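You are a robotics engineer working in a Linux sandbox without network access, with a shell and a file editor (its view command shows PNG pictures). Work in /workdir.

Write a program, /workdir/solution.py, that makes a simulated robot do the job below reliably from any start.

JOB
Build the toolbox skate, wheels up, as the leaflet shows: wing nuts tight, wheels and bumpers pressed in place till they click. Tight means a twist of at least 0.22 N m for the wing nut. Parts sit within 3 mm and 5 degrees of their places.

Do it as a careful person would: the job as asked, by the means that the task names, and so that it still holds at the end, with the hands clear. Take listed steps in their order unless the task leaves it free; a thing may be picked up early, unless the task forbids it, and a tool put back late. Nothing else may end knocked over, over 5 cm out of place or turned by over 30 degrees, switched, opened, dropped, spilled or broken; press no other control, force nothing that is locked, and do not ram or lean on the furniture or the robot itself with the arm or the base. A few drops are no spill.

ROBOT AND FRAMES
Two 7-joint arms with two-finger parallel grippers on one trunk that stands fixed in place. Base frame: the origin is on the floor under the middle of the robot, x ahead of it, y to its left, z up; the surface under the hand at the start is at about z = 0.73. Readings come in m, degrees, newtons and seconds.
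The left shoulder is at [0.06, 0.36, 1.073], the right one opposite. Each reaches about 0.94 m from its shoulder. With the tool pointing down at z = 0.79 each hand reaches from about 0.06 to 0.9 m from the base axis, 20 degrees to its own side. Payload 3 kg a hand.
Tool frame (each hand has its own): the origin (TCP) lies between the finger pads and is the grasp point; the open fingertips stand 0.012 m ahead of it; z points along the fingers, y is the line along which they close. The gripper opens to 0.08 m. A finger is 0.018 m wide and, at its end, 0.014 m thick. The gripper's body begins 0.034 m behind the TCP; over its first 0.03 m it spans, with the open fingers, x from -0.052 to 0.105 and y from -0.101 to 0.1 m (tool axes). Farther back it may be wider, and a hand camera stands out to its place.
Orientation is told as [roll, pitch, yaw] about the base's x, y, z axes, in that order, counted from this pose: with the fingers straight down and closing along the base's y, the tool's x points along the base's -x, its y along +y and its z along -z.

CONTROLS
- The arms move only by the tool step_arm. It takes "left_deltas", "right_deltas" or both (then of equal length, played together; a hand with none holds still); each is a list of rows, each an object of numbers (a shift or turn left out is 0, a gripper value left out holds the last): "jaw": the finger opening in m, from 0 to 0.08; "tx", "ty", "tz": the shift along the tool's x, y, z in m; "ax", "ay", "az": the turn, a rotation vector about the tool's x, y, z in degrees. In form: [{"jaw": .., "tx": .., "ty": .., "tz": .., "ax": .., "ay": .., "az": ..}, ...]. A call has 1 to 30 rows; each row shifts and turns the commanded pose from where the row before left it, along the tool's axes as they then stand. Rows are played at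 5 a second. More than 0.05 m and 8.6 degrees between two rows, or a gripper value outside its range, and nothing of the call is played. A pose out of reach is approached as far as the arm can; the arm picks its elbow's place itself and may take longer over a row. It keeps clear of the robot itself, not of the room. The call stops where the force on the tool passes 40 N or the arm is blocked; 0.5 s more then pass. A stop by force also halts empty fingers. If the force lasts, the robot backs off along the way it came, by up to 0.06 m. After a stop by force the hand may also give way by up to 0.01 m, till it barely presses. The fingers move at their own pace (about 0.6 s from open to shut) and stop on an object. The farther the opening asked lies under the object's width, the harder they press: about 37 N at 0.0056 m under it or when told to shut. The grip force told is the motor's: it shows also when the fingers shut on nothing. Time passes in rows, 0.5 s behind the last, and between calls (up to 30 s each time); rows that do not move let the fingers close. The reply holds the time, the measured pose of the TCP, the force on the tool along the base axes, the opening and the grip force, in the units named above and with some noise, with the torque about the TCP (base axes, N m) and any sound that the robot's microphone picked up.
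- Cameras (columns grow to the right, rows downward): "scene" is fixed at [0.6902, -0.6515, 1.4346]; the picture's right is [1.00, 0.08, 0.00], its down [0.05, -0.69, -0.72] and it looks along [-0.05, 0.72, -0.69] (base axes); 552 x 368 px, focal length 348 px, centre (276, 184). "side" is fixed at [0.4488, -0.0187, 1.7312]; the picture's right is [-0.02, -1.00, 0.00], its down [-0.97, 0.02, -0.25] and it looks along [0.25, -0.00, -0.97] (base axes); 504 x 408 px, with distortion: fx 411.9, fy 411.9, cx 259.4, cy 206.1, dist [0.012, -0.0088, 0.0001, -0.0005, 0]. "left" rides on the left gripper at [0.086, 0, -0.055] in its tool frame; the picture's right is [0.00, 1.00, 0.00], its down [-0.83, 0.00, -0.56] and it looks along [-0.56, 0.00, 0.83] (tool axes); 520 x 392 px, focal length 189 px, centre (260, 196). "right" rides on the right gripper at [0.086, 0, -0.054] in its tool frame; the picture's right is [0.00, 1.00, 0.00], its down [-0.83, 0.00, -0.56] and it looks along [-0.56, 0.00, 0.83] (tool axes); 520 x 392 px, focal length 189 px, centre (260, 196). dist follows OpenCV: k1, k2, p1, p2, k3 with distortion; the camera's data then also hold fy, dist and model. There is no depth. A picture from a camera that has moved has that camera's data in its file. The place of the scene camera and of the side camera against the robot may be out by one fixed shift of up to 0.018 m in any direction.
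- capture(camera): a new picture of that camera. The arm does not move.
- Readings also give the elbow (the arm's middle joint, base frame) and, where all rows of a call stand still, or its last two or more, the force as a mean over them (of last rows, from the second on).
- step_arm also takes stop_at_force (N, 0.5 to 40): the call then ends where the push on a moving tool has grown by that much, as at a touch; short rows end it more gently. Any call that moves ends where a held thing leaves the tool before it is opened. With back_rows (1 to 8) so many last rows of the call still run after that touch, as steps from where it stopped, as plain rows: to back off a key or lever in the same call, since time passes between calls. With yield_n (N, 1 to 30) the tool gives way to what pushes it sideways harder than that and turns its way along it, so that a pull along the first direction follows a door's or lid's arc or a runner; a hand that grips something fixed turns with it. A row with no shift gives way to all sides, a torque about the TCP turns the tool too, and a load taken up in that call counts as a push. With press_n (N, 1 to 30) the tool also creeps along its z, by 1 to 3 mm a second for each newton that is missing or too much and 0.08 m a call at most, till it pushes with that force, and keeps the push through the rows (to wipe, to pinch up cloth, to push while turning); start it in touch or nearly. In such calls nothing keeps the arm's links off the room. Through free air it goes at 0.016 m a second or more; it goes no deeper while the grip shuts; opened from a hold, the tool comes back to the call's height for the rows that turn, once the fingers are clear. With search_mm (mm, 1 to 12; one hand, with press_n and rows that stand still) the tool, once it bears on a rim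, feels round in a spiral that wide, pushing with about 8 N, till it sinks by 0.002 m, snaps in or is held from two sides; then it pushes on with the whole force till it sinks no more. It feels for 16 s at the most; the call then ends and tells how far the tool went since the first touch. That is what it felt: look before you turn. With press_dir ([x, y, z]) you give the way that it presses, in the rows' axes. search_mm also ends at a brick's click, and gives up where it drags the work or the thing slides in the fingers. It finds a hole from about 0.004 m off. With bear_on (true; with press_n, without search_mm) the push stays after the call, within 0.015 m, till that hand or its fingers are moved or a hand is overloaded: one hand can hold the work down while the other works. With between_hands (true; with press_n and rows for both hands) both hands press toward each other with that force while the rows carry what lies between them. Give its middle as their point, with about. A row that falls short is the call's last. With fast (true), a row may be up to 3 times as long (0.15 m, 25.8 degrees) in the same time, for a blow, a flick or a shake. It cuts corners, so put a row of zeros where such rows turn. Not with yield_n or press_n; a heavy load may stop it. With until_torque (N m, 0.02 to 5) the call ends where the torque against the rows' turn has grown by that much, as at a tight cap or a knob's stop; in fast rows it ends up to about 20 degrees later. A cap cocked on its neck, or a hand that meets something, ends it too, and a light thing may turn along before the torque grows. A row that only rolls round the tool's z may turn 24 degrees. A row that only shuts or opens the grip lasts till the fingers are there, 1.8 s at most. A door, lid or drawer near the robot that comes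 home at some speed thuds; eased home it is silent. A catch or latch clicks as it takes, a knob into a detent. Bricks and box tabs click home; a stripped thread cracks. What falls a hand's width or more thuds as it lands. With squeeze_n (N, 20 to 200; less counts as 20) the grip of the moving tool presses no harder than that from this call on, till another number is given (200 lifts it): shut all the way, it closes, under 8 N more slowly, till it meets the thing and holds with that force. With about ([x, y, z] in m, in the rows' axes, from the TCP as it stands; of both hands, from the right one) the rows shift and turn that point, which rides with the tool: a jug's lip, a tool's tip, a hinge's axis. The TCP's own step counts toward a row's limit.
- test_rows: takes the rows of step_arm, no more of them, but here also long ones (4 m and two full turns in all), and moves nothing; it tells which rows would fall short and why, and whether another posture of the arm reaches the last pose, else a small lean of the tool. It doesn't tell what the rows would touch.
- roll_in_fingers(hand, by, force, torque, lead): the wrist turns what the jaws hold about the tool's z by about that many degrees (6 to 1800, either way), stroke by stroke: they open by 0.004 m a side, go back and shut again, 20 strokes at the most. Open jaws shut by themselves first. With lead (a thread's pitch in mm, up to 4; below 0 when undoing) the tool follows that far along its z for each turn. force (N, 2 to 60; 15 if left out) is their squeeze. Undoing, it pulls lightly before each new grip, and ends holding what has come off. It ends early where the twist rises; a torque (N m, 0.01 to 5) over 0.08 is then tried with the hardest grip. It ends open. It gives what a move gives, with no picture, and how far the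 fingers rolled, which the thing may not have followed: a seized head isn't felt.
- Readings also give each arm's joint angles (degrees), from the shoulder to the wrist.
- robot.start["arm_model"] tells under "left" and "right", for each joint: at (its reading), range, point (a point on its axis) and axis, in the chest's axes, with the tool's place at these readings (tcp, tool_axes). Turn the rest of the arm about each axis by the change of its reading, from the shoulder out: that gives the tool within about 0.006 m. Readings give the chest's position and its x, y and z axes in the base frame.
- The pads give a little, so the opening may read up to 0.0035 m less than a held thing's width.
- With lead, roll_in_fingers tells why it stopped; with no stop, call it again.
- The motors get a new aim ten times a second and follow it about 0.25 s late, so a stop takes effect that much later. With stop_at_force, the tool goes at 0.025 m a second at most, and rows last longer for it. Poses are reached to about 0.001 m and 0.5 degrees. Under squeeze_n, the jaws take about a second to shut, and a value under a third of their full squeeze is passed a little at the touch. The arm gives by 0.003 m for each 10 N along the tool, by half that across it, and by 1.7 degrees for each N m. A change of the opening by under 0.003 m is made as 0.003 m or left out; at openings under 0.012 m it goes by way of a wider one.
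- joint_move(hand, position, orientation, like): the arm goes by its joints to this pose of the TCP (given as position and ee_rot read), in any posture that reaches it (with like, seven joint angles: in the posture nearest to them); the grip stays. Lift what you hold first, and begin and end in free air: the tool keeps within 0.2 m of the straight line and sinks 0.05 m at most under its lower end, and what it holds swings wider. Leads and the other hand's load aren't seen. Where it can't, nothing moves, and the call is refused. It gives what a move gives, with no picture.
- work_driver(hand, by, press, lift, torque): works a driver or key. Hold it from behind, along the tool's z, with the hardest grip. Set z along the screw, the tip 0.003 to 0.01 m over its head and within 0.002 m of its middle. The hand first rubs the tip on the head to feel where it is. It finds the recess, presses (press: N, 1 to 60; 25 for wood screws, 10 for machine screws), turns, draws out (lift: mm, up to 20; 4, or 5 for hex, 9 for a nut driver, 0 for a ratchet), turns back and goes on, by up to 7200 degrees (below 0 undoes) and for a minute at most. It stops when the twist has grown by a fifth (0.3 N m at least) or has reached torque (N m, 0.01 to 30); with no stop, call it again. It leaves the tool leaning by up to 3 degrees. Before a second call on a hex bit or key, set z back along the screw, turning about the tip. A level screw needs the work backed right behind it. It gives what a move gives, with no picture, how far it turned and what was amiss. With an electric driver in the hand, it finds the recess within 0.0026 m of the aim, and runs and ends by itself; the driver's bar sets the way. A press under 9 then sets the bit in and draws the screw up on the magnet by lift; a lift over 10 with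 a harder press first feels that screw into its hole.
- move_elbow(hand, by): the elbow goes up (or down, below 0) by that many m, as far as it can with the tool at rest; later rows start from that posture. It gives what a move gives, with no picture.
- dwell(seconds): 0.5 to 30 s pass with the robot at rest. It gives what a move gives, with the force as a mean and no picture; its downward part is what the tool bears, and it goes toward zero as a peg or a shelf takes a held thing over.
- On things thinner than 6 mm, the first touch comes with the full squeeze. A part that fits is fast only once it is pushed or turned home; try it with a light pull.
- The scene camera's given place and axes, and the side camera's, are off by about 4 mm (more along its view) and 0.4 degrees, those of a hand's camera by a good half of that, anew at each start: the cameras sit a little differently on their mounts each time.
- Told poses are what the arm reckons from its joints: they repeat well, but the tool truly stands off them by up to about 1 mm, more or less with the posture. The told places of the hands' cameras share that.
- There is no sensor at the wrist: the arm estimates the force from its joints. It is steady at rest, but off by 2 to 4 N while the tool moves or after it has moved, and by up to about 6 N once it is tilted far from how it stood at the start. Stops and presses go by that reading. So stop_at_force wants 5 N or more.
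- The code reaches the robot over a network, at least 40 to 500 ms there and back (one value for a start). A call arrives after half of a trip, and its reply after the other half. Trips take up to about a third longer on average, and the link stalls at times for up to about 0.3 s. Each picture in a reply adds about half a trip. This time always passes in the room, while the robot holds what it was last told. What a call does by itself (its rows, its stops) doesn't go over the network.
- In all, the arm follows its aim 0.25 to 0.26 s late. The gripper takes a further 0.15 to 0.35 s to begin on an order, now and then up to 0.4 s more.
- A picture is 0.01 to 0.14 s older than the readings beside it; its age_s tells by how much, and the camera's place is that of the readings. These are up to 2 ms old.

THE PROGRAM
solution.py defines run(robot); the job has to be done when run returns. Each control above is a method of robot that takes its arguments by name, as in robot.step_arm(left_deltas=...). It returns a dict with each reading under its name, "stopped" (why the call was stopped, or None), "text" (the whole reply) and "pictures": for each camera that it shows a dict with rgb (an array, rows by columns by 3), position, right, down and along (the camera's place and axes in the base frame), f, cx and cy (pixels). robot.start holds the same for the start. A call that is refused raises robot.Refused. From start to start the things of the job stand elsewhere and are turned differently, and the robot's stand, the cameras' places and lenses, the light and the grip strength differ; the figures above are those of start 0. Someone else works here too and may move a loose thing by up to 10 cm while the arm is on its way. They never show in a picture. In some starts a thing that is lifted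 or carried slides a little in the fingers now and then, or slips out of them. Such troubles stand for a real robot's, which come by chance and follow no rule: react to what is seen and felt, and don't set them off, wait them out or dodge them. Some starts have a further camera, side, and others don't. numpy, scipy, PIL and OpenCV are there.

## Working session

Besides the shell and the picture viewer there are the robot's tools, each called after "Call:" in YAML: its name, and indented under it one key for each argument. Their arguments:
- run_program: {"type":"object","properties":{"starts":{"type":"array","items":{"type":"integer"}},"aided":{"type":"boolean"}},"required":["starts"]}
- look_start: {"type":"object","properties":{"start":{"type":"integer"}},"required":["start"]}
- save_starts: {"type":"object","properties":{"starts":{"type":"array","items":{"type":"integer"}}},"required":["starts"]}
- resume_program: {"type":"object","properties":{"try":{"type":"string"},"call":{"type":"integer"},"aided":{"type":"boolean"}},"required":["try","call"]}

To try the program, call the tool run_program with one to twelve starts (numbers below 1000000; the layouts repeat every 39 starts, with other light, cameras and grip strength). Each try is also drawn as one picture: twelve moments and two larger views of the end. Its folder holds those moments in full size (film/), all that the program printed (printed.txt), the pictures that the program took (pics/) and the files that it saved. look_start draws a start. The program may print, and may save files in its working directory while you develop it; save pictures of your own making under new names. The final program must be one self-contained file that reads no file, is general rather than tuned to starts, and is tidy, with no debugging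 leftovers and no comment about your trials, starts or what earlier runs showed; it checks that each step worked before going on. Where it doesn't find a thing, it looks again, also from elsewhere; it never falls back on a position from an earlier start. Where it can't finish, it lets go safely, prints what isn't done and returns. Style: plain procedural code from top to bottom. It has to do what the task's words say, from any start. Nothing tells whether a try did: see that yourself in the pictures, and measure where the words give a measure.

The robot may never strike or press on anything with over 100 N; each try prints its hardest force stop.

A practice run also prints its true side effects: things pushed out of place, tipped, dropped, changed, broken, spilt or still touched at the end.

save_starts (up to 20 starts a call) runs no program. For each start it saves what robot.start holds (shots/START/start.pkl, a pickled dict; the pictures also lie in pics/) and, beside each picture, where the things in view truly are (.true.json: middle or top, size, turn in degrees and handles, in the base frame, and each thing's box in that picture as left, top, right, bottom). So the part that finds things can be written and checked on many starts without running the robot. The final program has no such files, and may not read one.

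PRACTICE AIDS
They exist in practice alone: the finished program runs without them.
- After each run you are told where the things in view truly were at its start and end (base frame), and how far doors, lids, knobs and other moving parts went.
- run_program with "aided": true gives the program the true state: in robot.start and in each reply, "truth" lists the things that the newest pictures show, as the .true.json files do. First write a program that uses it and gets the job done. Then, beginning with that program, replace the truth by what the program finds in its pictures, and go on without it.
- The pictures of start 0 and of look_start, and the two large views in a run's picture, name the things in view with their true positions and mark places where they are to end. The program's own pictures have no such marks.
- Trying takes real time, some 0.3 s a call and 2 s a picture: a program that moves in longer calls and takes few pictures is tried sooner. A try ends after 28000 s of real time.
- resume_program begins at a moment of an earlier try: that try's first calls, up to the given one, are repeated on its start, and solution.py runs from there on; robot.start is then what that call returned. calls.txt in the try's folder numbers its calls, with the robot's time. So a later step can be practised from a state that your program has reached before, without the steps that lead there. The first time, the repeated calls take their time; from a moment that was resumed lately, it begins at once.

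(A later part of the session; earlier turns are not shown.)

```bash
cd /workdir/runs/010_start0; wc -l notes.txt; head -90 notes.txt | cut -c1-190
```

```text
183 notes.txt
18 41s PLAN fork left 0 13 0.40 [0.812 0.356 0.730]
21 66s refind fork 0.00 [4.3 4.0 -0.0] 4.03
21 66s FAILED the fork is not where it was seen
30 84s PLAN fork left None 28 5.98 [0.900 0.400 0.730]
34 104s refind fork 0.56 [-2.5 -1.6 0.1] 0.17
37 111s grip fork 0.03 36.00
38 112s FAILED stopped on the way: stopped in row 4 (left hand): the held thing left 
48 134s PLAN fork left None 35 6.03 [0.898 0.399 0.730]
52 153s refind fork 0.49 [-1.4 -1.5 0.3] 0.27
58 164s grip fork 0.03 35.10
59 166s FAILED stopped on the way: stopped in row 3 (left hand): the held thing left 
69 185s PLAN fork left None 35 5.59 [0.890 0.402 0.730]
73 201s refind fork 0.46 [-1.4 -1.5 0.3] 0.21
76 208s grip fork 0.03 34.80
77 210s FAILED stopped on the way: stopped in row 3 (left hand): the held thing left 
87 229s PLAN fork left None 35 5.13 [0.882 0.404 0.730]
91 247s refind fork 0.48 [-0.8 -1.5 0.3] 0.19
94 254s grip fork 0.03 36.80
95 256s FAILED stopped on the way: stopped in row 3 (left hand): the held thing left 
105 275s PLAN fork left None 35 5.15 [0.873 0.406 0.730]
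109 292s refind fork 0.47 [-1.2 -1.3 0.3] 0.28
112 298s grip fork 0.03 36.50
113 304s FAILED stopped on the way: stopped in row 27 (left hand): the held thing left
123 326s PLAN fork right 1 13 0.21 [0.495 0.173 0.730]
126 337s refind fork 0.84 [0.1 -0.5 0.1] 0.19
132 348s grip fork 0.04 37.00
133 350s FAILED stopped on the way: stopped in row 8 (right hand): the held thing left
143 370s PLAN fork right 1 13 0.56 [0.549 0.113 0.730]
147 386s refind fork 0.88 [0.4 -0.4 0.0] 0.04
153 397s grip fork 0.04 36.60
156 402s in hand fork 0.86 [-0.8 -0.6 0.5 -0.1 0.2 -0.0] 0.87 [-1.5 -0.5 1.2 -0.1 -0.1 -0.0]
156 402s deck [0.9 0.6] [0.0 0.1 0.1]
159 409s fork over 1.00
163 413s deck [0.9 0.7] [0.3 -0.1 -0.1]
163 413s seat fork 0.85 [0.2 -0.9 0.7] 0.22
163 413s PLAN fork right 2 0 0.37 [0.514 0.050 0.730]
166 418s refind fork 0.84 [1.3 -0.2 -0.0] 0.93
171 427s grip fork 0.04 36.80
173 430s in hand fork 0.87 [-0.6 -0.5 -0.7 0.0 -0.4 -0.1] 0.87 [-0.5 -0.5 -0.7 0.0 -0.4 -0.1]
173 430s deck [0.9 0.4] [0.7 -0.4 0.1]
177 439s fork over 0.76
181 443s deck [0.9 0.5] [0.4 -0.4 -0.0]
181 443s seat fork 0.85 [-0.6 0.1 0.2] 0.49
181 443s PLAN fork left 0 13 1.04 [0.642 0.328 0.730]
185 454s refind fork 0.71 [-0.6 -1.4 0.2] 0.48
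192 466s grip fork 0.04 36.60
193 470s FAILED stopped on the way: stopped in row 10 (left hand): the held thing left
203 489s PLAN fork left 3 0 1.55 [0.568 0.277 0.730]
207 505s refind fork 0.75 [-1.0 -1.2 0.1] 0.84
210 512s grip fork 0.04 37.10
214 519s in hand fork 0.64 [0.8 -0.0 -1.4 -0.0 -0.3 0.0] 0.67 [1.1 -0.1 -1.9 0.0 0.3 -0.0]
214 519s deck [1.0 0.3] [0.0 0.2 0.6]
218 527s fork over 0.97
222 531s deck [0.9 0.4] [-0.0 -0.0 0.6]
222 531s seat fork 0.77 [0.2 -0.2 1.4] 0.60
222 531s PLAN fork left 0 13 1.34 [0.607 0.150 0.730]
225 537s refind fork 0.33 [-2.1 -3.6 -0.0] 0.21
225 537s FAILED the fork is not where it was seen
234 556s PLAN fork left 0 0 2.24 [0.608 -0.071 0.730]
238 573s refind fork 0.29 [-4.8 -3.6 -0.0] 0.62
238 573s FAILED the fork is not where it was seen
247 592s PLAN fork left 0 0 2.25 [0.607 -0.071 0.730]
251 609s refind fork 0.30 [-4.6 -3.9 0.0] 0.81
251 609s FAILED the fork is not where it was seen
260 628s PLAN fork left 0 0 2.25 [0.608 -0.071 0.730]
264 644s refind fork 0.31 [-4.6 -3.9 0.0] 0.69
264 644s FAILED the fork is not where it was seen
273 664s PLAN fork left 0 0 2.26 [0.607 -0.071 0.730]
277 681s refind fork 0.29 [-4.6 -3.3 0.0] 0.92
277 681s FAILED the fork is not where it was seen
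286 700s PLAN fork left 0 0 2.25 [0.607 -0.071 0.730]
290 717s refind fork 0.28 [-4.5 -3.2 0.0] 1.20
290 717s FAILED the fork is not where it was seen
299 736s PLAN fork left 0 0 2.21 [0.608 -0.071 0.730]
303 752s refind fork 0.31 [-3.3 -3.4 0.0] 0.93
303 752s FAILED the fork is not where it was seen
312 772s PLAN fork left 0 0 2.24 [0.608 -0.071 0.730]
316 788s refind fork 0.33 [-4.4 -3.6 0.0] 0.53
316 788s FAILED the fork is not where it was seen
325 808s PLAN fork left 0 0 2.24 [0.608 -0.071 0.730]
329 824s refind fork 0.33 [-4.5 -3.6 0.0] 0.57
329 824s FAILED the fork is not where it was seen
338 843s PLAN fork left 0 0 2.25 [0.608 -0.071 0.730]
342 860s refind fork 0.33 [-4.7 -3.4 0.0] 1.10
342 860s FAILED the fork is not where it was seen
351 880s PLAN fork left 0 0 2.24 [0.607 -0.071 0.730]
355 896s refind fork 0.30 [-4.4 -3.5 -0.0] 1.16
355 896s FAILED the fork is not where it was seen
364 914s PLAN fork left 0 0 2.24 [0.607 -0.071 0.730]
368 930s refind fork 0.32 [-3.9 -3.2 0.0] 2.14
```

```bash
cd /workdir; ls; wc -l src/*; sed -n 90,183p runs/010_start0/notes.txt | cut -c1-260
```

```text
__pycache__
pics
runs
shots
solution.py
src
start0
w
  198 src/a_shapes.py
  253 src/b_vision.py
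  195 src/c_find.py
  115 src/d_room.py
  200 src/e_move.py
  180 src/f_plan.py
  331 src/g_handle.py
   45 src/h_run.py
 1517 total
368 930s refind fork 0.32 [-3.9 -3.2 0.0] 2.14
368 930s FAILED the fork is not where it was seen
377 951s PLAN fork left 0 0 2.25 [0.608 -0.071 0.730]
381 968s refind fork 0.33 [-2.0 -3.1 0.0] 0.37
381 968s FAILED the fork is not where it was seen
390 987s PLAN wing nut right None 22 8.34 [0.892 -0.245 0.730]
393 1000s refind wing nut 0.70 [-1.1 0.3 -0.0] 0.04
396 1006s grip wing nut 0.03 36.90
400 1016s in hand wing nut 0.71 [-1.6 -0.6 -0.1 -0.0 0.1 0.5] 0.70 [-2.5 -0.5 0.4 -0.0 -0.0 -0.1]
402 1023s set down wing nut -1.11
403 1024s PLAN wing nut left 0 0 0.76 [0.529 -0.132 0.730]
407 1038s refind wing nut 0.82 [0.2 0.1 0.0] 0.25
410 1044s grip wing nut 0.02 37.00
411 1047s FAILED stopped on the way: stopped in row 8 (left hand): the held thing left 
421 1066s PLAN wing nut left 0 0 0.93 [0.498 -0.081 0.730]
425 1080s refind wing nut 0.79 [1.0 0.8 -0.0] 0.24
432 1092s grip wing nut 0.02 36.50
435 1097s in hand wing nut 0.69 [-0.6 -0.0 -0.2 -0.0 -0.2 -0.3] 0.68 [0.1 -0.0 -0.8 -0.0 -0.8 0.1]
435 1097s deck [0.7 0.3] [-0.3 0.4 0.6]
439 1104s nut over 8.24
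440 1110s nut turned None 6.94 [-2.6 0.7 6.9]
441 1113s nut pulled None 0.00 [4.3 -1.6 -11.1]
445 1120s FAILED the arm fell short
450 1126s FAILED no wing nut in reach
454 1131s FAILED no wing nut in reach
458 1136s FAILED no wing nut in reach
462 1141s FAILED no wing nut in reach
466 1146s FAILED no wing nut in reach
470 1151s FAILED no wing nut in reach
474 1156s FAILED no wing nut in reach
478 1161s FAILED no wing nut in reach
482 1167s FAILED no wing nut in reach
486 1172s FAILED no wing nut in reach
490 1177s FAILED no wing nut in reach
494 1182s FAILED no wing nut in reach
498 1188s FAILED no wing nut in reach
502 1193s FAILED no wing nut in reach
506 1198s FAILED no wing nut in reach
510 1202s FAILED no wing nut in reach
514 1207s FAILED no wing nut in reach
518 1212s FAILED no wing nut in reach
522 1217s FAILED no wing nut in reach
526 1222s FAILED no wing nut in reach
530 1227s FAILED no wing nut in reach
534 1232s PLAN wheel right 1 0 2.40 [0.821 -0.068 0.762]
535 1234s FAILED the arm fell short
539 1239s FAILED no wheel in reach
543 1244s FAILED no wheel in reach
547 1248s FAILED no wheel in reach
551 1254s FAILED no wheel in reach
555 1258s FAILED no wheel in reach
559 1263s FAILED no wheel in reach
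563 1268s FAILED no wheel in reach
567 1273s FAILED no wheel in reach
571 1278s FAILED no wheel in reach
575 1283s FAILED no wheel in reach
579 1288s FAILED no wheel in reach
583 1293s FAILED no wheel in reach
587 1298s FAILED no wheel in reach
591 1303s FAILED no wheel in reach
595 1308s FAILED no wheel in reach
599 1313s FAILED no wheel in reach
603 1318s FAILED no wheel in reach
607 1322s FAILED no wheel in reach
611 1327s FAILED no wheel in reach
615 1332s FAILED no wheel in reach
619 1337s FAILED no wheel in reach
623 1342s FAILED no wheel in reach
627 1347s FAILED no wheel in reach
631 1352s PLAN bumper left 0 0 0.16 [0.543 -0.222 0.730]
633 1356s FAILED the arm fell short
637 1361s FAILED no bumper in reach
641 1367s FAILED no bumper in reach
645 1372s FAILED no bumper in reach
649 1378s FAILED no bumper in reach
653 1384s FAILED no bumper in reach
657 1390s FAILED no bumper in reach
661 1396s FAILED no bumper in reach
665 1402s FAILED no bumper in reach
669 1408s FAILED no bumper in reach
673 1414s FAILED no bumper in reach
677 1419s FAILED no bumper in reach
681 1425s FAILED no bumper in reach
685 1431s FAILED no bumper in reach
689 1436s FAILED no bumper in reach
693 1443s FAILED no bumper in reach
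697 1448s FAILED no bumper in reach
701 1454s FAILED no bumper in reach
705 1460s FAILED no bumper in reach
709 1466s FAILED no bumper in reach
713 1472s FAILED no bumper in reach
717 1478s FAILED no bumper in reach
721 1484s FAILED no bumper in reach
725 1490s FAILED no bumper in reach
```

```bash
cd /workdir; cat src/a_shapes.py src/b_vision.py src/c_find.py
```

```text
"""Builds the toolbox skate in the leaflet's order: forks, wing nuts, wheels, corner bumpers.

The parts are found by fitting their outlines to the pictures of the hand cameras. Each is taken with
a grip that also suits its place on the deck; where there is none, it is set down and taken afresh.
Poses are 4 x 4 matrices in the base frame. Lengths are in m, but the parts' dimensions are in mm.
"""
import cv2
import numpy as np
from scipy.spatial import ConvexHull
from scipy.spatial.transform import Rotation

MM = 0.001
TABLE = 0.73
DECK_TOP = TABLE + 8 * MM
HANDS = ("left", "right")
KINDS = ("fork", "wing nut", "wheel", "bumper")
inv = np.linalg.inv
norm = np.linalg.norm

# What is known of the robot and the room; filled in as the job goes on.
state = {}


class Failed(Exception):
    """A step did not work; it may be tried again."""


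# ---------------------------------------------------------------- poses

def frame(position=(0, 0, 0), roll=0, pitch=0, yaw=0):
    pose = np.eye(4)
    pose[:3, :3] = Rotation.from_euler("xyz", [roll, pitch, yaw], degrees=True).as_matrix()
    pose[:3, 3] = position
    return pose


def twist(shift_and_turn):
    pose = np.eye(4)
    pose[:3, :3] = cv2.Rodrigues(np.array(shift_and_turn[3:6], float))[0]
    pose[:3, 3] = shift_and_turn[:3]
    return pose


def shifted(pose, shift):
    pose = pose.copy()
    pose[..., :3, 3] += shift
    return pose


def raised(pose, height):
    return shifted(pose, (0, 0, height))


def apply(pose, points):
    return points @ pose[:3, :3].T + pose[:3, 3]


def distance(a, b):
    return norm(a[..., :3, 3] - b[..., :3, 3], axis=-1)


def angle(a, b):
    trace = (a[..., :3, :3] * b[..., :3, :3]).sum((-1, -2))
    return np.degrees(np.arccos(np.clip((trace - 1) / 2, -1, 1)))


def unit(vectors):
    return vectors / np.maximum(norm(vectors, axis=-1, keepdims=True), 1e-12)


DOWN = frame(pitch=180)


# ---------------------------------------------------------------- shapes

def box(x, y, z):
    return np.array([(i, j, k) for i in x for j in y for k in z], float)


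def prism(outline, y):
    return np.array([(x, j, z) for x, z in outline for j in y], float)


def ring(radius, z, centre=(0, 0), n=24):
    a = np.arange(n) * 2 * np.pi / n
    return np.c_[centre[0] + radius * np.cos(a), centre[1] + radius * np.sin(a), np.full(n, z)]


def lathe(profile, centre=(0, 0), n=24):
    return np.vstack([ring(radius, z, centre, n) for radius, z in profile])


def shape(solids, marks=(), step=1.5):
    """A body of convex solids, with its edges sampled. Marks are (closed line, normal's z) on its faces."""
    solids = [np.array(corners, float) * MM for corners in solids]
    edges, planes = [], []
    for corners in solids:
        hull = ConvexHull(corners)
        planes.append(np.unique(hull.equations.round(6), axis=0))
        for i, triangle in enumerate(hull.simplices):
            for k, j in enumerate(hull.neighbors[i]):
                first, second = hull.equations[i, :3], hull.equations[j, :3]
                if j > i and first @ second < 0.9999:
                    edges.append((*corners[np.delete(triangle, k)], first, second, first @ second < 0.7))
    for line, up in marks:
        line = np.array(line, float) * MM
        edges += [(a, b, (0, 0, up), (0, 0, up), True) for a, b in zip(line, np.roll(line, 1, axis=0))]
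    samples = []
    for a, b, first, second, sharp in edges:
        length = norm(b - a) / (step * MM)
        n = max(1, round(length))
        samples += [np.r_[a + (b - a) * (i + 0.5) / n, unit(b - a), first, second, sharp, length / n]
                    for i in range(n)]
    samples = np.array(samples)
    touched = sum((samples[:, :3] @ p[:, :3].T + p[:, 3]).max(1) < 0.05 * MM for p in planes)
    corners = np.vstack(solids)
    return dict(solids=solids, planes=planes, samples=samples[touched < 2], corners=corners,
                middle=(corners.min(0) + corners.max(0)) / 2)


def fork_shape():
    """Origin: under the axle, at the locating hole; x points away from the tail."""
    solids = [box((-72, 20), (-18, 18), (0, 3.5))]
    for side in (1, -1):
        cheek = (side * 14.8, side * 18)
        solids.append(prism([(-20, 3.5), (20, 3.5), (15, 30.5), (-15, 30.5)], cheek))
        for k in (1, -1):
            prong = [(15, 30.5), (11, 43), (7, 43), (4.5, 39.8), (4.5, 30.5)]
            solids.append(prism([(k * x, z) for x, z in prong], cheek))
    return shape(solids, [(ring(4.55, z, (x, 0), 16), up) for x in (0, -58) for z, up in ((3.5, 1), (0, -1))], 2)


def nut_shape():
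    """Origin: the middle of the foot; the wings lie along x."""
    wing = [(8.4, 0.6), (17.4, 11.4), (16.9, 18.4), (12.25, 18.6), (6.1, 9)]
    solids = [lathe([(8.3, 0), (8.3, 9.5)])] + [prism([(k * x, z) for x, z in wing], (-1.55, 1.55)) for k in (1, -1)]
    return shape(solids, [(ring(4.4, 9.5, n=16), 1), (ring(4.4, 0, n=16), -1)], 1.2)


def wheel_shape():
    """Origin: the middle; the axle lies along z."""
    tread = [(22 + 3 * np.cos(a), k * (8 + 3 * np.sin(a))) for a in np.radians([0, 30, 60, 90]) for k in (1, -1)]
    solids = [lathe(tread, n=48), lathe([(3.75, -20), (3.75, 20)], n=12)]
    return shape(solids, [(ring(17.7, k * 11.2, n=36), k) for k in (1, -1)], 2.5)


def bumper_shape():
    """Origin: the middle of the foot."""
    body = lathe([(17, 0), (17, 11.5), (15.5, 14)], n=48)
    return shape([body], [(ring(5.25, 14, n=16), 1), (ring(5.25, 0, n=16), -1)], 2)


def deck_shape():
    """Origin: the middle of the top; the long side lies along y."""
    corners = [(i, j) for i in (1, -1) for j in (1, -1)]
    solids = [np.vstack([lathe([(12, 0), (12, -4)], (63 * i, 158 * j)) for i, j in corners])]
    for i, j in corners:
        for x, y, radius, height in ((41, 55, 4, 13.5), (41, 113, 3.5, 8.3), (63, 158, 5, 12.3)):
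            solids.append(lathe([(radius, 0), (radius, height - 1), (radius - 1, height)], (i * x, j * y), 12))
    return shape(solids, step=2.5)


def leaflet_shape():
    """Origin: the middle of the lower edge; x runs up the sheet. The marks are its panels and a dark drawing."""
    panels = [(8, 139, -201, -49.5), (8, 139, 101, 201), (139, 269, -201, -101), (139, 269, 0, 101), (37, 93, -192, -58)]
    marks = [([(a, c, 0), (b, c, 0), (b, d, 0), (a, d, 0)], 1) for a, b, c, d in panels]
    return shape([box((0, 299), (-210, 210), (-1, 0))], marks, 6)


SHAPES = {
    "fork": fork_shape(),
    "wing nut": nut_shape(),
    "wheel": wheel_shape(),
    "bumper": bumper_shape(),
    "deck": deck_shape(),
    "tray": shape([box((-28, 28), (-130, 130), (0, 5))]
                  + [box((16 * k, 28 * k), (-130, 130), (5, 12)) for k in (1, -1)], step=5),
    "leaflet": leaflet_shape(),
}


def resting(kind, roll=0, pitch=0, height=0):
    """The pose of a part that rests, turned like this, on the table at the base frame's origin."""
    pose = frame(roll=roll, pitch=pitch)
    middle = apply(pose, SHAPES[kind]["middle"])
    lowest = apply(pose, SHAPES[kind]["corners"])[:, 2].min()
    return shifted(pose, (-middle[0], -middle[1], TABLE + height * MM - lowest))


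def middle_of(kind, pose):
    return apply(pose, SHAPES[kind]["middle"])


def finger_solids(opening):
    """The two fingers in the tool frame, in m."""
    finger = np.vstack([box((-9.5, 9.5), (0, 14), [12]), box((-10.5, 10.5), (0, 16), [-9]),
                        box((-13, 13), (0, 28), [-36])]) * MM
    return [(finger + (0, opening / 2, 0)) * (1, k, 1) for k in (1, -1)]


# ---------------------------------------------------------------- pictures

def told_camera(picture):
    u, _, v = np.linalg.svd(np.array([picture["right"], picture["down"], picture["along"]]).T)
    pose = np.eye(4)
    pose[:3, :3], pose[:3, 3] = u @ v, picture["position"]
    return pose


def camera(view):
    return view["told"] @ state["mount error"][view["hand"]]


def to_pixels(view, points):
    """Points in the camera's frame as (column, row)."""
    return view["centre"] + view["f"] * points[..., :2] / np.maximum(points[..., 2:], 0.005)


def project(view, points):
    return to_pixels(view, apply(inv(camera(view)), points))


def pixel_values(image, pixels):
    """The image at these pixels; zero outside it."""
    columns = np.clip(np.rint(pixels[..., 0]), -1, image.shape[1]).astype(int)
    rows = np.clip(np.rint(pixels[..., 1]), -1, image.shape[0]).astype(int)
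    inside = (columns >= 0) & (columns < image.shape[1]) & (rows >= 0) & (rows < image.shape[0])
    return image[rows * inside, columns * inside] * inside


def silhouette(view, solids, margin=0):
    """The pixels that convex solids (base frame) cover."""
    mask = np.zeros(view["lab"].shape[:2], np.uint8)
    to_camera = inv(camera(view))
    for corners in solids:
        corners = apply(to_camera, corners)
        if corners[:, 2].min() > 0.01:
            outline = cv2.convexHull(np.rint(to_pixels(view, corners) * 8).astype(np.int32))
            cv2.fillConvexPoly(mask, outline, 1, shift=3)
    return cv2.dilate(mask, disc(margin)) > 0


def disc(radius):
    size = 2 * int(round(radius)) + 1
    return cv2.getStructuringElement(cv2.MORPH_ELLIPSE, (size, size))


def solids_at(kind, pose):
    return [apply(pose, corners) for corners in SHAPES[kind]["solids"]]


def make_view(picture, hand, opening):
    """Prepares a picture: its colours, how strong its edges are in 12 directions, and its unhidden part."""
    rgb = picture["rgb"].astype(np.float32)
    lab = cv2.GaussianBlur(cv2.cvtColor(rgb / 255, cv2.COLOR_RGB2Lab), (0, 0), 0.6)
    log = np.log(cv2.GaussianBlur(rgb, (0, 0), 0.8) + 4)
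    across = cv2.Sobel(lab, cv2.CV_32F, 1, 0) / 4
    down = cv2.Sobel(lab, cv2.CV_32F, 0, 1) / 4
    grain = np.median(np.sqrt((across ** 2 + down ** 2).sum(2)))
    slopes = [norm(across * np.float32(np.cos(a)) + down * np.float32(np.sin(a)), axis=2)
              for a in np.arange(12) * np.pi / 12]
    edges = [np.maximum(slopes[i] - slopes[i - 6], 0) / (slopes[i] + slopes[i - 6] + 3 * grain + 1) for i in range(12)]
    told = told_camera(picture)
    view = dict(hand=hand, told=told, tool=told @ inv(state["mount"][hand]), f=picture["f"], lab=lab, grain=grain,
                centre=np.array([picture["cx"], picture["cy"]]) - 0.5, edges=np.array(edges, np.float32),
                warm=log[..., 0] - log[..., 2], red=log[..., 0] - log[..., 1], light=log.mean(2), opening=opening)
    mask_hand(view)
    return view


def mask_hand(view):
    palm = box((-21, 21), (-102, 102), (-34.5, -60)) * MM
    solids = [apply(view["tool"], corners) for corners in finger_solids(view["opening"]) + [palm]]
    view["clear"] = ~silhouette(view, solids, 2 if view["hand"] in state["calibrated"] else 12)
    view["clear"][:4] = view["clear"][:, :4] = view["clear"][:, -4:] = False


def add_colours(view):
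    """Marks the pixels that have each kind's colour, judged against the table's own."""
    warm, red, deck_light = state["table colour"][view["hand"]]
    plain = (abs(view["warm"] - warm - 0.025) < 0.08) & (abs(view["red"] - red) < 0.06) & view["clear"]
    small = cv2.resize(np.dstack([plain * (view["warm"] - warm), plain]), None, fx=0.125, fy=0.125,
                       interpolation=cv2.INTER_AREA)
    drift = cv2.resize(cv2.GaussianBlur(small, (0, 0), 5), plain.shape[::-1])
    warm = view["warm"] - warm - drift[..., 0] / (drift[..., 1] + 0.05)
    red = view["red"] - red
    orange = (warm > 0.45) & (red > 0.45)
    yellow = (warm > 0.5) & (red < 0.4) & (warm > 2.5 * red)
    steel = (warm < -0.08) & (warm > -0.5) & (abs(red + 0.03) < 0.12) & (view["light"] > deck_light + 0.2)
    view["colour"] = {"fork": steel, "wing nut": yellow, "wheel": orange, "bumper": yellow,
                      "tray": (warm > 0.25) & ~orange,
                      "table": (warm > -0.07) & (warm < 0.25) & (abs(red) < 0.12)}


def hiding(view, things):
    """A copy of the view without the pixels that these (kind, pose) cover."""
    solids = [corners for kind, pose in things for corners in solids_at(kind, pose)]
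    return dict(view, clear=view["clear"] & ~silhouette(view, solids, 2))


# ---------------------------------------------------------------- fitting outlines

def visible_edges(kind, eye):
    """The edge samples of a shape that are seen from a point in its frame: points, directions, weights."""
    samples = SHAPES[kind]["samples"]
    sight = eye - samples[:, :3]
    first, second = (sight * samples[:, 6:9]).sum(1) > 0, (sight * samples[:, 9:12]).sum(1) > 0
    samples = samples[(first != second) | (first & (samples[:, 12] > 0))]
    for planes in SHAPES[kind]["planes"]:
        depth = samples[:, :3] @ planes[:, :3].T + planes[:, 3] + 0.15 * MM
        rate = (eye - samples[:, :3]) @ planes[:, :3].T
        crossing = -depth / np.where(abs(rate) < 1e-12, 1e-12, rate)
        samples = samples[np.where(rate < 0, crossing, 0).max(1) >= np.where(rate >= 0, crossing, 1).min(1)]
    return samples[:, :3], samples[:, 3:6], samples[:, 13]


def outline(view, kind, pose):
    """The edges that the view should show: model points, pixels, normals in the picture, weights."""
    to_camera = inv(camera(view)) @ pose
    points, directions, weights = visible_edges(kind, inv(to_camera)[:3, 3])
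    in_camera = apply(to_camera, points)
    pixels = to_pixels(view, in_camera)
    along = to_pixels(view, apply(to_camera, points + directions * 0.1 * MM)) - pixels
    weights = weights * np.minimum(norm(along, axis=1) * in_camera[:, 2] / (view["f"] * 0.1 * MM), 1)
    ahead = in_camera[:, 2] > 0.02
    return points[ahead], pixels[ahead], unit(along[ahead, ::-1] * (-1, 1)), weights[ahead]


def direction_bins(normals):
    return np.rint(np.arctan2(normals[:, 1], normals[:, 0]) * 12 / np.pi).astype(int) % 12


def nearest_edges(view, pixels, normals, reach):
    """How far along each normal the picture's own edge lies, and how sure that is."""
    steps = np.arange(-reach - 1, reach + 1.01, 0.5)
    along = normals[:, ::-1] * (-1, 1)
    profile = 0
    for aside in (-0.8, 0, 0.8):
        at = (pixels[:, None] + steps[:, None] * normals[:, None] + aside * along[:, None]).astype(np.float32)
        profile = profile + cv2.remap(view["lab"], at[..., 0], at[..., 1], cv2.INTER_CUBIC,
                                      borderMode=cv2.BORDER_REPLICATE) / 3
    slope, steps = norm(profile[:, 2:] - profile[:, :-2], axis=2), steps[1:-1]
    peaks = (slope[:, 1:-1] >= slope[:, :-2]) & (slope[:, 1:-1] > slope[:, 2:])
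    merit = peaks * np.sqrt(slope[:, 1:-1]) * np.exp(-0.5 * (steps[1:-1] / (0.6 * reach)) ** 2)
    best, each = merit.argmax(1) + 1, np.arange(len(merit))
    a, b, c = slope[each, best - 1], slope[each, best], slope[each, best + 1]
    offsets = steps[best] + 0.25 * (a - c) / np.minimum(a - 2 * b + c, -1e-6)
    return offsets, peaks.any(1) * b ** 2 / (b ** 2 + (2 + view["grain"]) ** 2)


def fit(kind, start, views, spread, reaches=(4, 3, 2, 2, 1.5), axes=np.eye(4)):
    """Moves a shape till its edges meet those of the views.

    Spread tells how far it may be off: three shifts (mm) along and three turns (degrees) about the axes.
    With six more values the mount of the views' camera is corrected as well.
    """
    spread = np.maximum(spread, 0.01) * np.resize([MM] * 3 + [np.pi / 180] * 3, len(spread))
    pivot = shifted(axes, middle_of(kind, start) - axes[:3, 3])
    local = inv(pivot) @ start
    hand = views[0]["hand"]
    mount = state["mount error"][hand]
    x = np.zeros(len(spread))
    nudges = np.vstack([np.zeros(len(x)), np.eye(len(x)) * 1e-5])
    for reach in reaches:
        poses = np.array([pivot @ twist(x + nudge) @ local for nudge in nudges])
        mounts = np.array([inv(twist((x + nudge)[6:])) @ twist(x[6:]) if len(x) > 6 else np.eye(4) for nudge in nudges])
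        rates, offsets, weights = [], [], []
        for view in views:
            points, pixels, normals, weight = outline(view, kind, poses[0])
            seen = pixel_values(view["clear"], pixels)
            if seen.any():
                offset, sure = nearest_edges(view, pixels[seen], normals[seen], reach)
                moved = np.array([to_pixels(view, apply(m, points[seen])) for m in mounts @ inv(camera(view)) @ poses])
                rates.append(((moved[1:] - moved[0]) * normals[seen]).sum(2).T / 1e-5)
                offsets.append(offset)
                weights.append(weight[seen] * sure)
        if not rates:
            break
        rates, offsets, weights = np.vstack(rates), np.concatenate(offsets), np.concatenate(weights)
        change = np.zeros(len(x))
        for _ in range(6):
            weighted = rates.T * weights / (1 + ((offsets - rates @ change) * 3 / reach) ** 2) ** 2
            change = np.linalg.solve(weighted @ rates + np.diag(spread ** -2), weighted @ offsets - x / spread ** 2)
        x = x + change
        if len(x) > 6:
            state["mount error"][hand] = mount @ twist(x[6:])
    return pivot @ twist(x) @ local


def edge_support(view, kind, pose):
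    """How well the view shows the shape's edges there (0 to 1), and the share of them that it can show."""
    _, pixels, normals, weights = outline(view, kind, pose)
    seen = pixel_values(view["clear"], pixels)
    if not seen.any():
        return 0.0, 0.0
    pixels, normals = pixels[seen], normals[seen]
    offsets, _ = nearest_edges(view, pixels, normals, 2)
    at = np.clip(np.rint(pixels + offsets[:, None] * normals).astype(int), 0, np.array(view["clear"].shape[::-1]) - 1)
    strength = view["edges"][direction_bins(normals), at[:, 1], at[:, 0]]
    support = np.minimum(strength / 0.4, 1) / (1 + (offsets / 1.1) ** 4)
    return np.average(support, weights=weights[seen] + 1e-9), weights[seen].sum() / (weights.sum() + 1e-9)


def colour_support(view, kind, pose):
    """How well the shape's silhouette there agrees with a patch of the kind's colour (0 to 1)."""
    body = silhouette(view, solids_at(kind, pose))
    colour = view["colour"][kind]
    inner = body & view["clear"]
    if not inner.any():
        return 0.0
    near, far = (cv2.dilate(body.astype(np.uint8), disc(radius)) > 0 for radius in (2, 5))
    rim = far & ~near & view["clear"]
    filled = min(colour[inner].mean() / (0.45 if kind == "wheel" else 0.75), 1)
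    return filled * (1 - colour[rim].sum() / max(rim.sum(), 1))


def support(kind, pose, views, coloured=True):
    """How surely the views show the shape there (0 to 1); zero if they show too little of the place."""
    total = weight = 0
    for view in views:
        edges, share = edge_support(view, kind, pose)
        if share > 0.25:
            total += share * (np.sqrt(edges * colour_support(view, kind, pose)) * edges ** 0.5 if coloured else edges)
            weight += share
    return total / weight if weight > 0.3 else 0.0


def match(kind, poses, views, radius, step, plane=np.eye(3)[:2]):
    """Slides each pose over a patch of a plane and gives its best place, the best matches first."""
    ticks = np.arange(-radius, radius + 1e-6, step) * MM
    shifts = np.array([(x, y) for x in ticks for y in ticks]) @ plane
    found = []
    for view in views:
        if "soft edges" not in view:
            soft = [cv2.GaussianBlur(cv2.dilate(np.minimum(edge, 0.6), disc(1)), (0, 0), 0.8) for edge in view["edges"]]
            view["soft edges"] = np.array(soft)
    for pose in poses:
        total, weight = np.zeros(len(shifts)), np.zeros(len(shifts))
        for view in views:
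            points, _, normals, weights = outline(view, kind, pose)
            some = slice(0, None, 1 + len(points) // 120)
            to_camera = inv(camera(view))
            moved = apply(to_camera @ pose, points[some]) + (shifts @ to_camera[:3, :3].T)[:, None]
            at = np.clip(np.rint(to_pixels(view, moved)), 0, np.array(view["clear"].shape[::-1]) - 1).astype(int)
            seen = view["clear"][at[..., 1], at[..., 0]]
            weights = weights[some] / (weights[some].sum() + 1e-9)
            total += (view["soft edges"][direction_bins(normals[some]), at[..., 1], at[..., 0]] * seen) @ weights
            weight += seen @ weights
        scores = total / (weight + 0.15 * len(views))
        found.append((scores.max(), shifted(pose, shifts[scores.argmax()])))
    return [pose for _, pose in sorted(found, key=lambda item: -item[0])]


# ---------------------------------------------------------------- finding things

CELL = 2.5 * MM
GRID = np.stack(np.meshgrid(np.arange(0.05, 1.2, CELL), np.arange(-1.0, 1.0, CELL), indexing="ij"), -1)
CORNERS = [(1, 1), (1, -1), (-1, 1), (-1, -1)]

# The places on the deck, far ones first.
FORK_PLACES = [frame((41 * MM * i, 113 * MM * j, 0), yaw=90 * j) for i, j in CORNERS]
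PLACES = {
    "fork": FORK_PLACES,
    "wing nut": [place @ frame((-58 * MM, 0, 3.5 * MM)) for place in FORK_PLACES],
    "wheel": [place @ frame((0, 0, 34.6 * MM), roll=90) for place in FORK_PLACES],
    "bumper": [frame((63 * MM * i, 158 * MM * j, 0)) for i, j in CORNERS],
}

# How a loose part may rest: its pose, and the turns about the vertical that make it look different.
RESTS = {
    "fork": [(resting("fork"), range(0, 360, 8))],
    "wing nut": [(resting("wing nut"), range(0, 180, 12))],
    "wheel": [(resting("wheel"), [0]), (resting("wheel", height=6), [0]),
              (resting("wheel", pitch=13), range(0, 360, 45)), (resting("wheel", pitch=26), range(0, 360, 30)),
              (resting("wheel", pitch=90), range(0, 180, 12)), (resting("wheel", pitch=90, height=5), range(0, 180, 12))],
    "bumper": [(resting("bumper"), [0])],
}


def from_above(views, images, height):
    """The mean of the views' images on a level plane, near views counting most, and where any shows it."""
    points = np.dstack([GRID, np.full(GRID.shape[:2], height)]).astype(np.float32)
    total = weight = 0
    for view, image in zip(views, images):
        in_camera = apply(inv(camera(view)).astype(np.float32), points)
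        pixels = to_pixels(view, in_camera)
        share = pixel_values(view["clear"], pixels) * (in_camera[..., 2] > 0.03) / (in_camera ** 2).sum(2)
        total = total + share * pixel_values(image, pixels)
        weight = weight + share
    return (total / np.maximum(weight, 1e-6)).astype(np.float32), weight > 0


def in_frame(pose):
    """The grid's cells as x and y along a level thing's own axes."""
    ahead = unit(pose[:2, 1] @ [[0, -1], [1, 0]])
    offset = GRID - pose[:2, 3]
    return offset @ ahead, offset @ (-ahead[1], ahead[0])


def smooth(image, radius):
    return cv2.GaussianBlur(image, (0, 0), radius * MM / CELL)


def peaks(image, count, apart, floor):
    image, found = image.copy(), []
    while len(found) < count and image.max() > floor:
        found.append(GRID[np.unravel_index(image.argmax(), image.shape)])
        image[norm(GRID - found[-1], axis=2) < apart * MM] = floor
    return found


def best_fit(kind, poses, views, radius, step, spread, tries=3, coloured=True):
    """The support and the pose of the best fit that starts from the best matches of these poses."""
    fits = [fit(kind, pose, views, spread) for pose in match(kind, poses, views, radius, step)[:tries]]
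    return max(((support(kind, pose, views, coloured), pose) for pose in fits), key=lambda item: item[0])


def find_deck(views):
    """The deck is a dark oblong of its size with a brighter border all round."""
    light, seen = from_above(views, [view["light"] - np.median(view["light"]) for view in views], DECK_TOP)
    dark = cv2.blur(light, (110, 40))
    sides = [np.roll(cv2.blur(light, (90, 8)), k * 42, 0) for k in (1, -1)]
    sides += [np.roll(cv2.blur(light, (8, 40)), k * 80, 1) for k in (1, -1)]
    contrast = (np.mean(sides, axis=0) + np.min(sides, axis=0) - 2 * dark) * seen
    best = (0, None)
    for x, y in peaks(contrast, 3, 120, 0.2):
        poses = [frame((x, y, DECK_TOP), yaw=yaw) for yaw in range(-30, 31, 3)]
        best = max(best, best_fit("deck", poses, views, 40, 4, (10, 10, 0, 0, 0, 3), 1, False), key=lambda item: item[0])
    return best[1] if best[0] > 0.3 else None


def learn_table_colour(views):
    """Notes the table's colour round the deck, and the deck's brightness, in this hand's camera."""
    x, y = in_frame(state["deck"])
    on_deck = (abs(x) < 0.07) & (abs(y) < 0.16)
    around = (abs(y) < 0.33) & (x < 0.1) & (x > -0.25) & ((abs(x) > 0.09) | (abs(y) > 0.185))
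    colour = []
    for name, where in (("warm", around), ("red", around), ("light", on_deck)):
        image, seen = from_above(views, [view[name] for view in views], TABLE)
        colour.append(np.median(image[where & seen]))
    state["table colour"][views[0]["hand"]] = colour


def map_table(views):
    """Notes which cells show bare table, and how far the table goes."""
    bare, _ = from_above(views, [view["colour"]["table"] for view in views], TABLE)
    bare = (bare > 0.4) & (abs(GRID - state["deck"][:2, 3] + (0.05, 0)) < (0.42, 0.75)).all(2)
    _, labels, sizes, _ = cv2.connectedComponentsWithStats(cv2.erode(bare.astype(np.uint8), disc(3)))
    cells = np.argwhere(labels == 1 + sizes[1:, cv2.CC_STAT_AREA].argmax())[:, ::-1].astype(np.int32)
    state["table"] = cv2.fillConvexPoly(np.zeros(bare.shape, np.uint8), cv2.convexHull(cells), 1) > 0
    state["bare"] = bare


def map_clutter():
    """Whatever lies on the table besides the things of the job."""
    state["clutter"] = np.zeros(GRID.shape[:2], bool)
    known = (make_room(things_about())["heights"] > TABLE + 1 * MM).astype(np.uint8)
    other = state["table"] & ~state["bare"] & (cv2.dilate(known, disc(12)) == 0)
    state["clutter"] = cv2.dilate(cv2.morphologyEx(other.astype(np.uint8), cv2.MORPH_OPEN, disc(1)), disc(2)) > 0


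def calibrate(views):
    """Corrects the mount of a hand's camera by making its views of the deck agree."""
    for reaches in ((8, 6, 5, 4), (4, 3, 2, 2, 1.5)):
        state["deck"] = fit("deck", state["deck"], views, (10, 10, 0.05, 0, 0, 2, 3, 3, 3, 0.4, 0.4, 0.4), reaches)
    state["calibrated"].add(views[0]["hand"])
    for view in views:
        mask_hand(view)


def find_tray(views):
    wood, _ = from_above(views, [view["colour"]["tray"] for view in views], TABLE + 8 * MM)
    wood[norm(GRID - state["deck"][:2, 3], axis=2) > 0.35] = 0
    best = (0, None)
    for x, y in peaks(cv2.blur(wood, (104, 26)), 1, 100, 0.2):
        poses = [frame((x, y, TABLE), yaw=yaw) for yaw in range(-30, 31, 2)]
        best = best_fit("tray", poses, views, 36, 3, (10, 10, 0, 0, 0, 3), 2, False)
    return best[1] if best[0] > 0.2 else None


def find_leaflet(views):
    """The leaflet leans back behind the deck, about square to it."""
    behind = state["deck"] @ frame((0.25, 0, -2 * MM))
    poses = [behind @ frame((x, y, 0), pitch=-60, yaw=yaw)
             for x in (-0.03, 0.03) for y in (-0.06, 0, 0.06) for yaw in np.arange(-6, 6.1, 1.5)]
    near = sorted(views, key=lambda view: -edge_support(view, "leaflet", behind @ frame(pitch=-60))[1])[:4]
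    score, pose = best_fit("leaflet", poses, near, 30, 3, (10, 10, 0, 0, 1, 2), 6, False)
    return pose if score > 0.2 else None


def part_spread(kind):
    return (6, 6, 3, 8, 8, 8) if kind == "wheel" else (6, 6, 0.3, 0.3, 0.3, 10)


def rests_at(kind, x, y):
    return [frame((x, y, 0), yaw=yaw) @ pose for pose, yaws in RESTS[kind] for yaw in yaws]


def nearest_views(views, point, count):
    """The views that show a point largest."""
    showing = [view for view in views if pixel_values(view["clear"], project(view, point))
               and apply(inv(camera(view)), point)[2] > 0.03]
    return sorted(showing, key=lambda view: norm(camera(view)[:3, 3] - point))[:count]


def find_parts(kind, views, count, within=None):
    """Up to so many loose parts of a kind, as (support, pose), the surest first."""
    height = middle_of(kind, RESTS[kind][0][0])[2] if kind != "fork" else TABLE + 8 * MM
    evidence, _ = from_above(views, [view["colour"][kind] for view in views], height)
    size = {"fork": 16, "wing nut": 6, "wheel": 16, "bumper": 9}[kind]
    evidence *= state["table"]
    evidence = smooth(evidence, size) - 0.8 * smooth(evidence, 2.2 * size)
    evidence[~state["table"] | (norm(GRID - state["deck"][:2, 3], axis=2) > 0.62)] = 0
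    if state["leaflet"] is not None:
        x, y = in_frame(state["leaflet"])
        evidence[(x > 0) & (abs(y) < 0.21)] = 0
    for other, pose in mounted_parts():
        if other == kind:
            evidence[norm(GRID - middle_of(kind, pose)[:2], axis=2) < 2 * size * MM] = 0
    if within is not None:
        evidence[norm(GRID - within[0][:2], axis=2) > within[1]] = 0
    found = []
    for x, y in peaks(evidence, 2 * count + 12, 2.6 * size, 0.04):
        near = nearest_views(views, np.array([x, y, height]), 3)
        if near:
            radius, step = {"fork": (27, 3), "wing nut": (6, 1.5), "wheel": (12, 2), "bumper": (6, 2)}[kind]
            found.append(best_fit(kind, rests_at(kind, x, y), near, radius, step, part_spread(kind)))
    parts = []
    for score, pose in sorted(found, key=lambda item: -item[0]):
        if score > 0.2 and all(norm(middle_of(kind, pose) - middle_of(kind, other)) > 0.02 for _, other in parts):
            parts.append((score, pose))
    return parts[:count]


def list_parts(kind, views):
    """Replaces what is known of a kind's loose parts by what the views show."""
    state["loose"] = [part for part in state["loose"] if part["kind"] != kind]
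    wanted = 4 - len(state["mounted"][kind]) - bool(state["held"] and state["held"]["kind"] == kind)
    others = [middle_of(part["kind"], part["pose"]) for part in state["loose"]]
    found = [(score, pose) for score, pose in find_parts(kind, views, 8)
             if all(norm(middle_of(kind, pose) - other) > 0.018 for other in others)]
    state["loose"] += [dict(kind=kind, pose=pose, score=score, failures=0) for score, pose in found[:wanted]]


def mounted_parts():
    return [(kind, state["deck"] @ PLACES[kind][i]) for kind in KINDS for i in state["mounted"][kind]]
```

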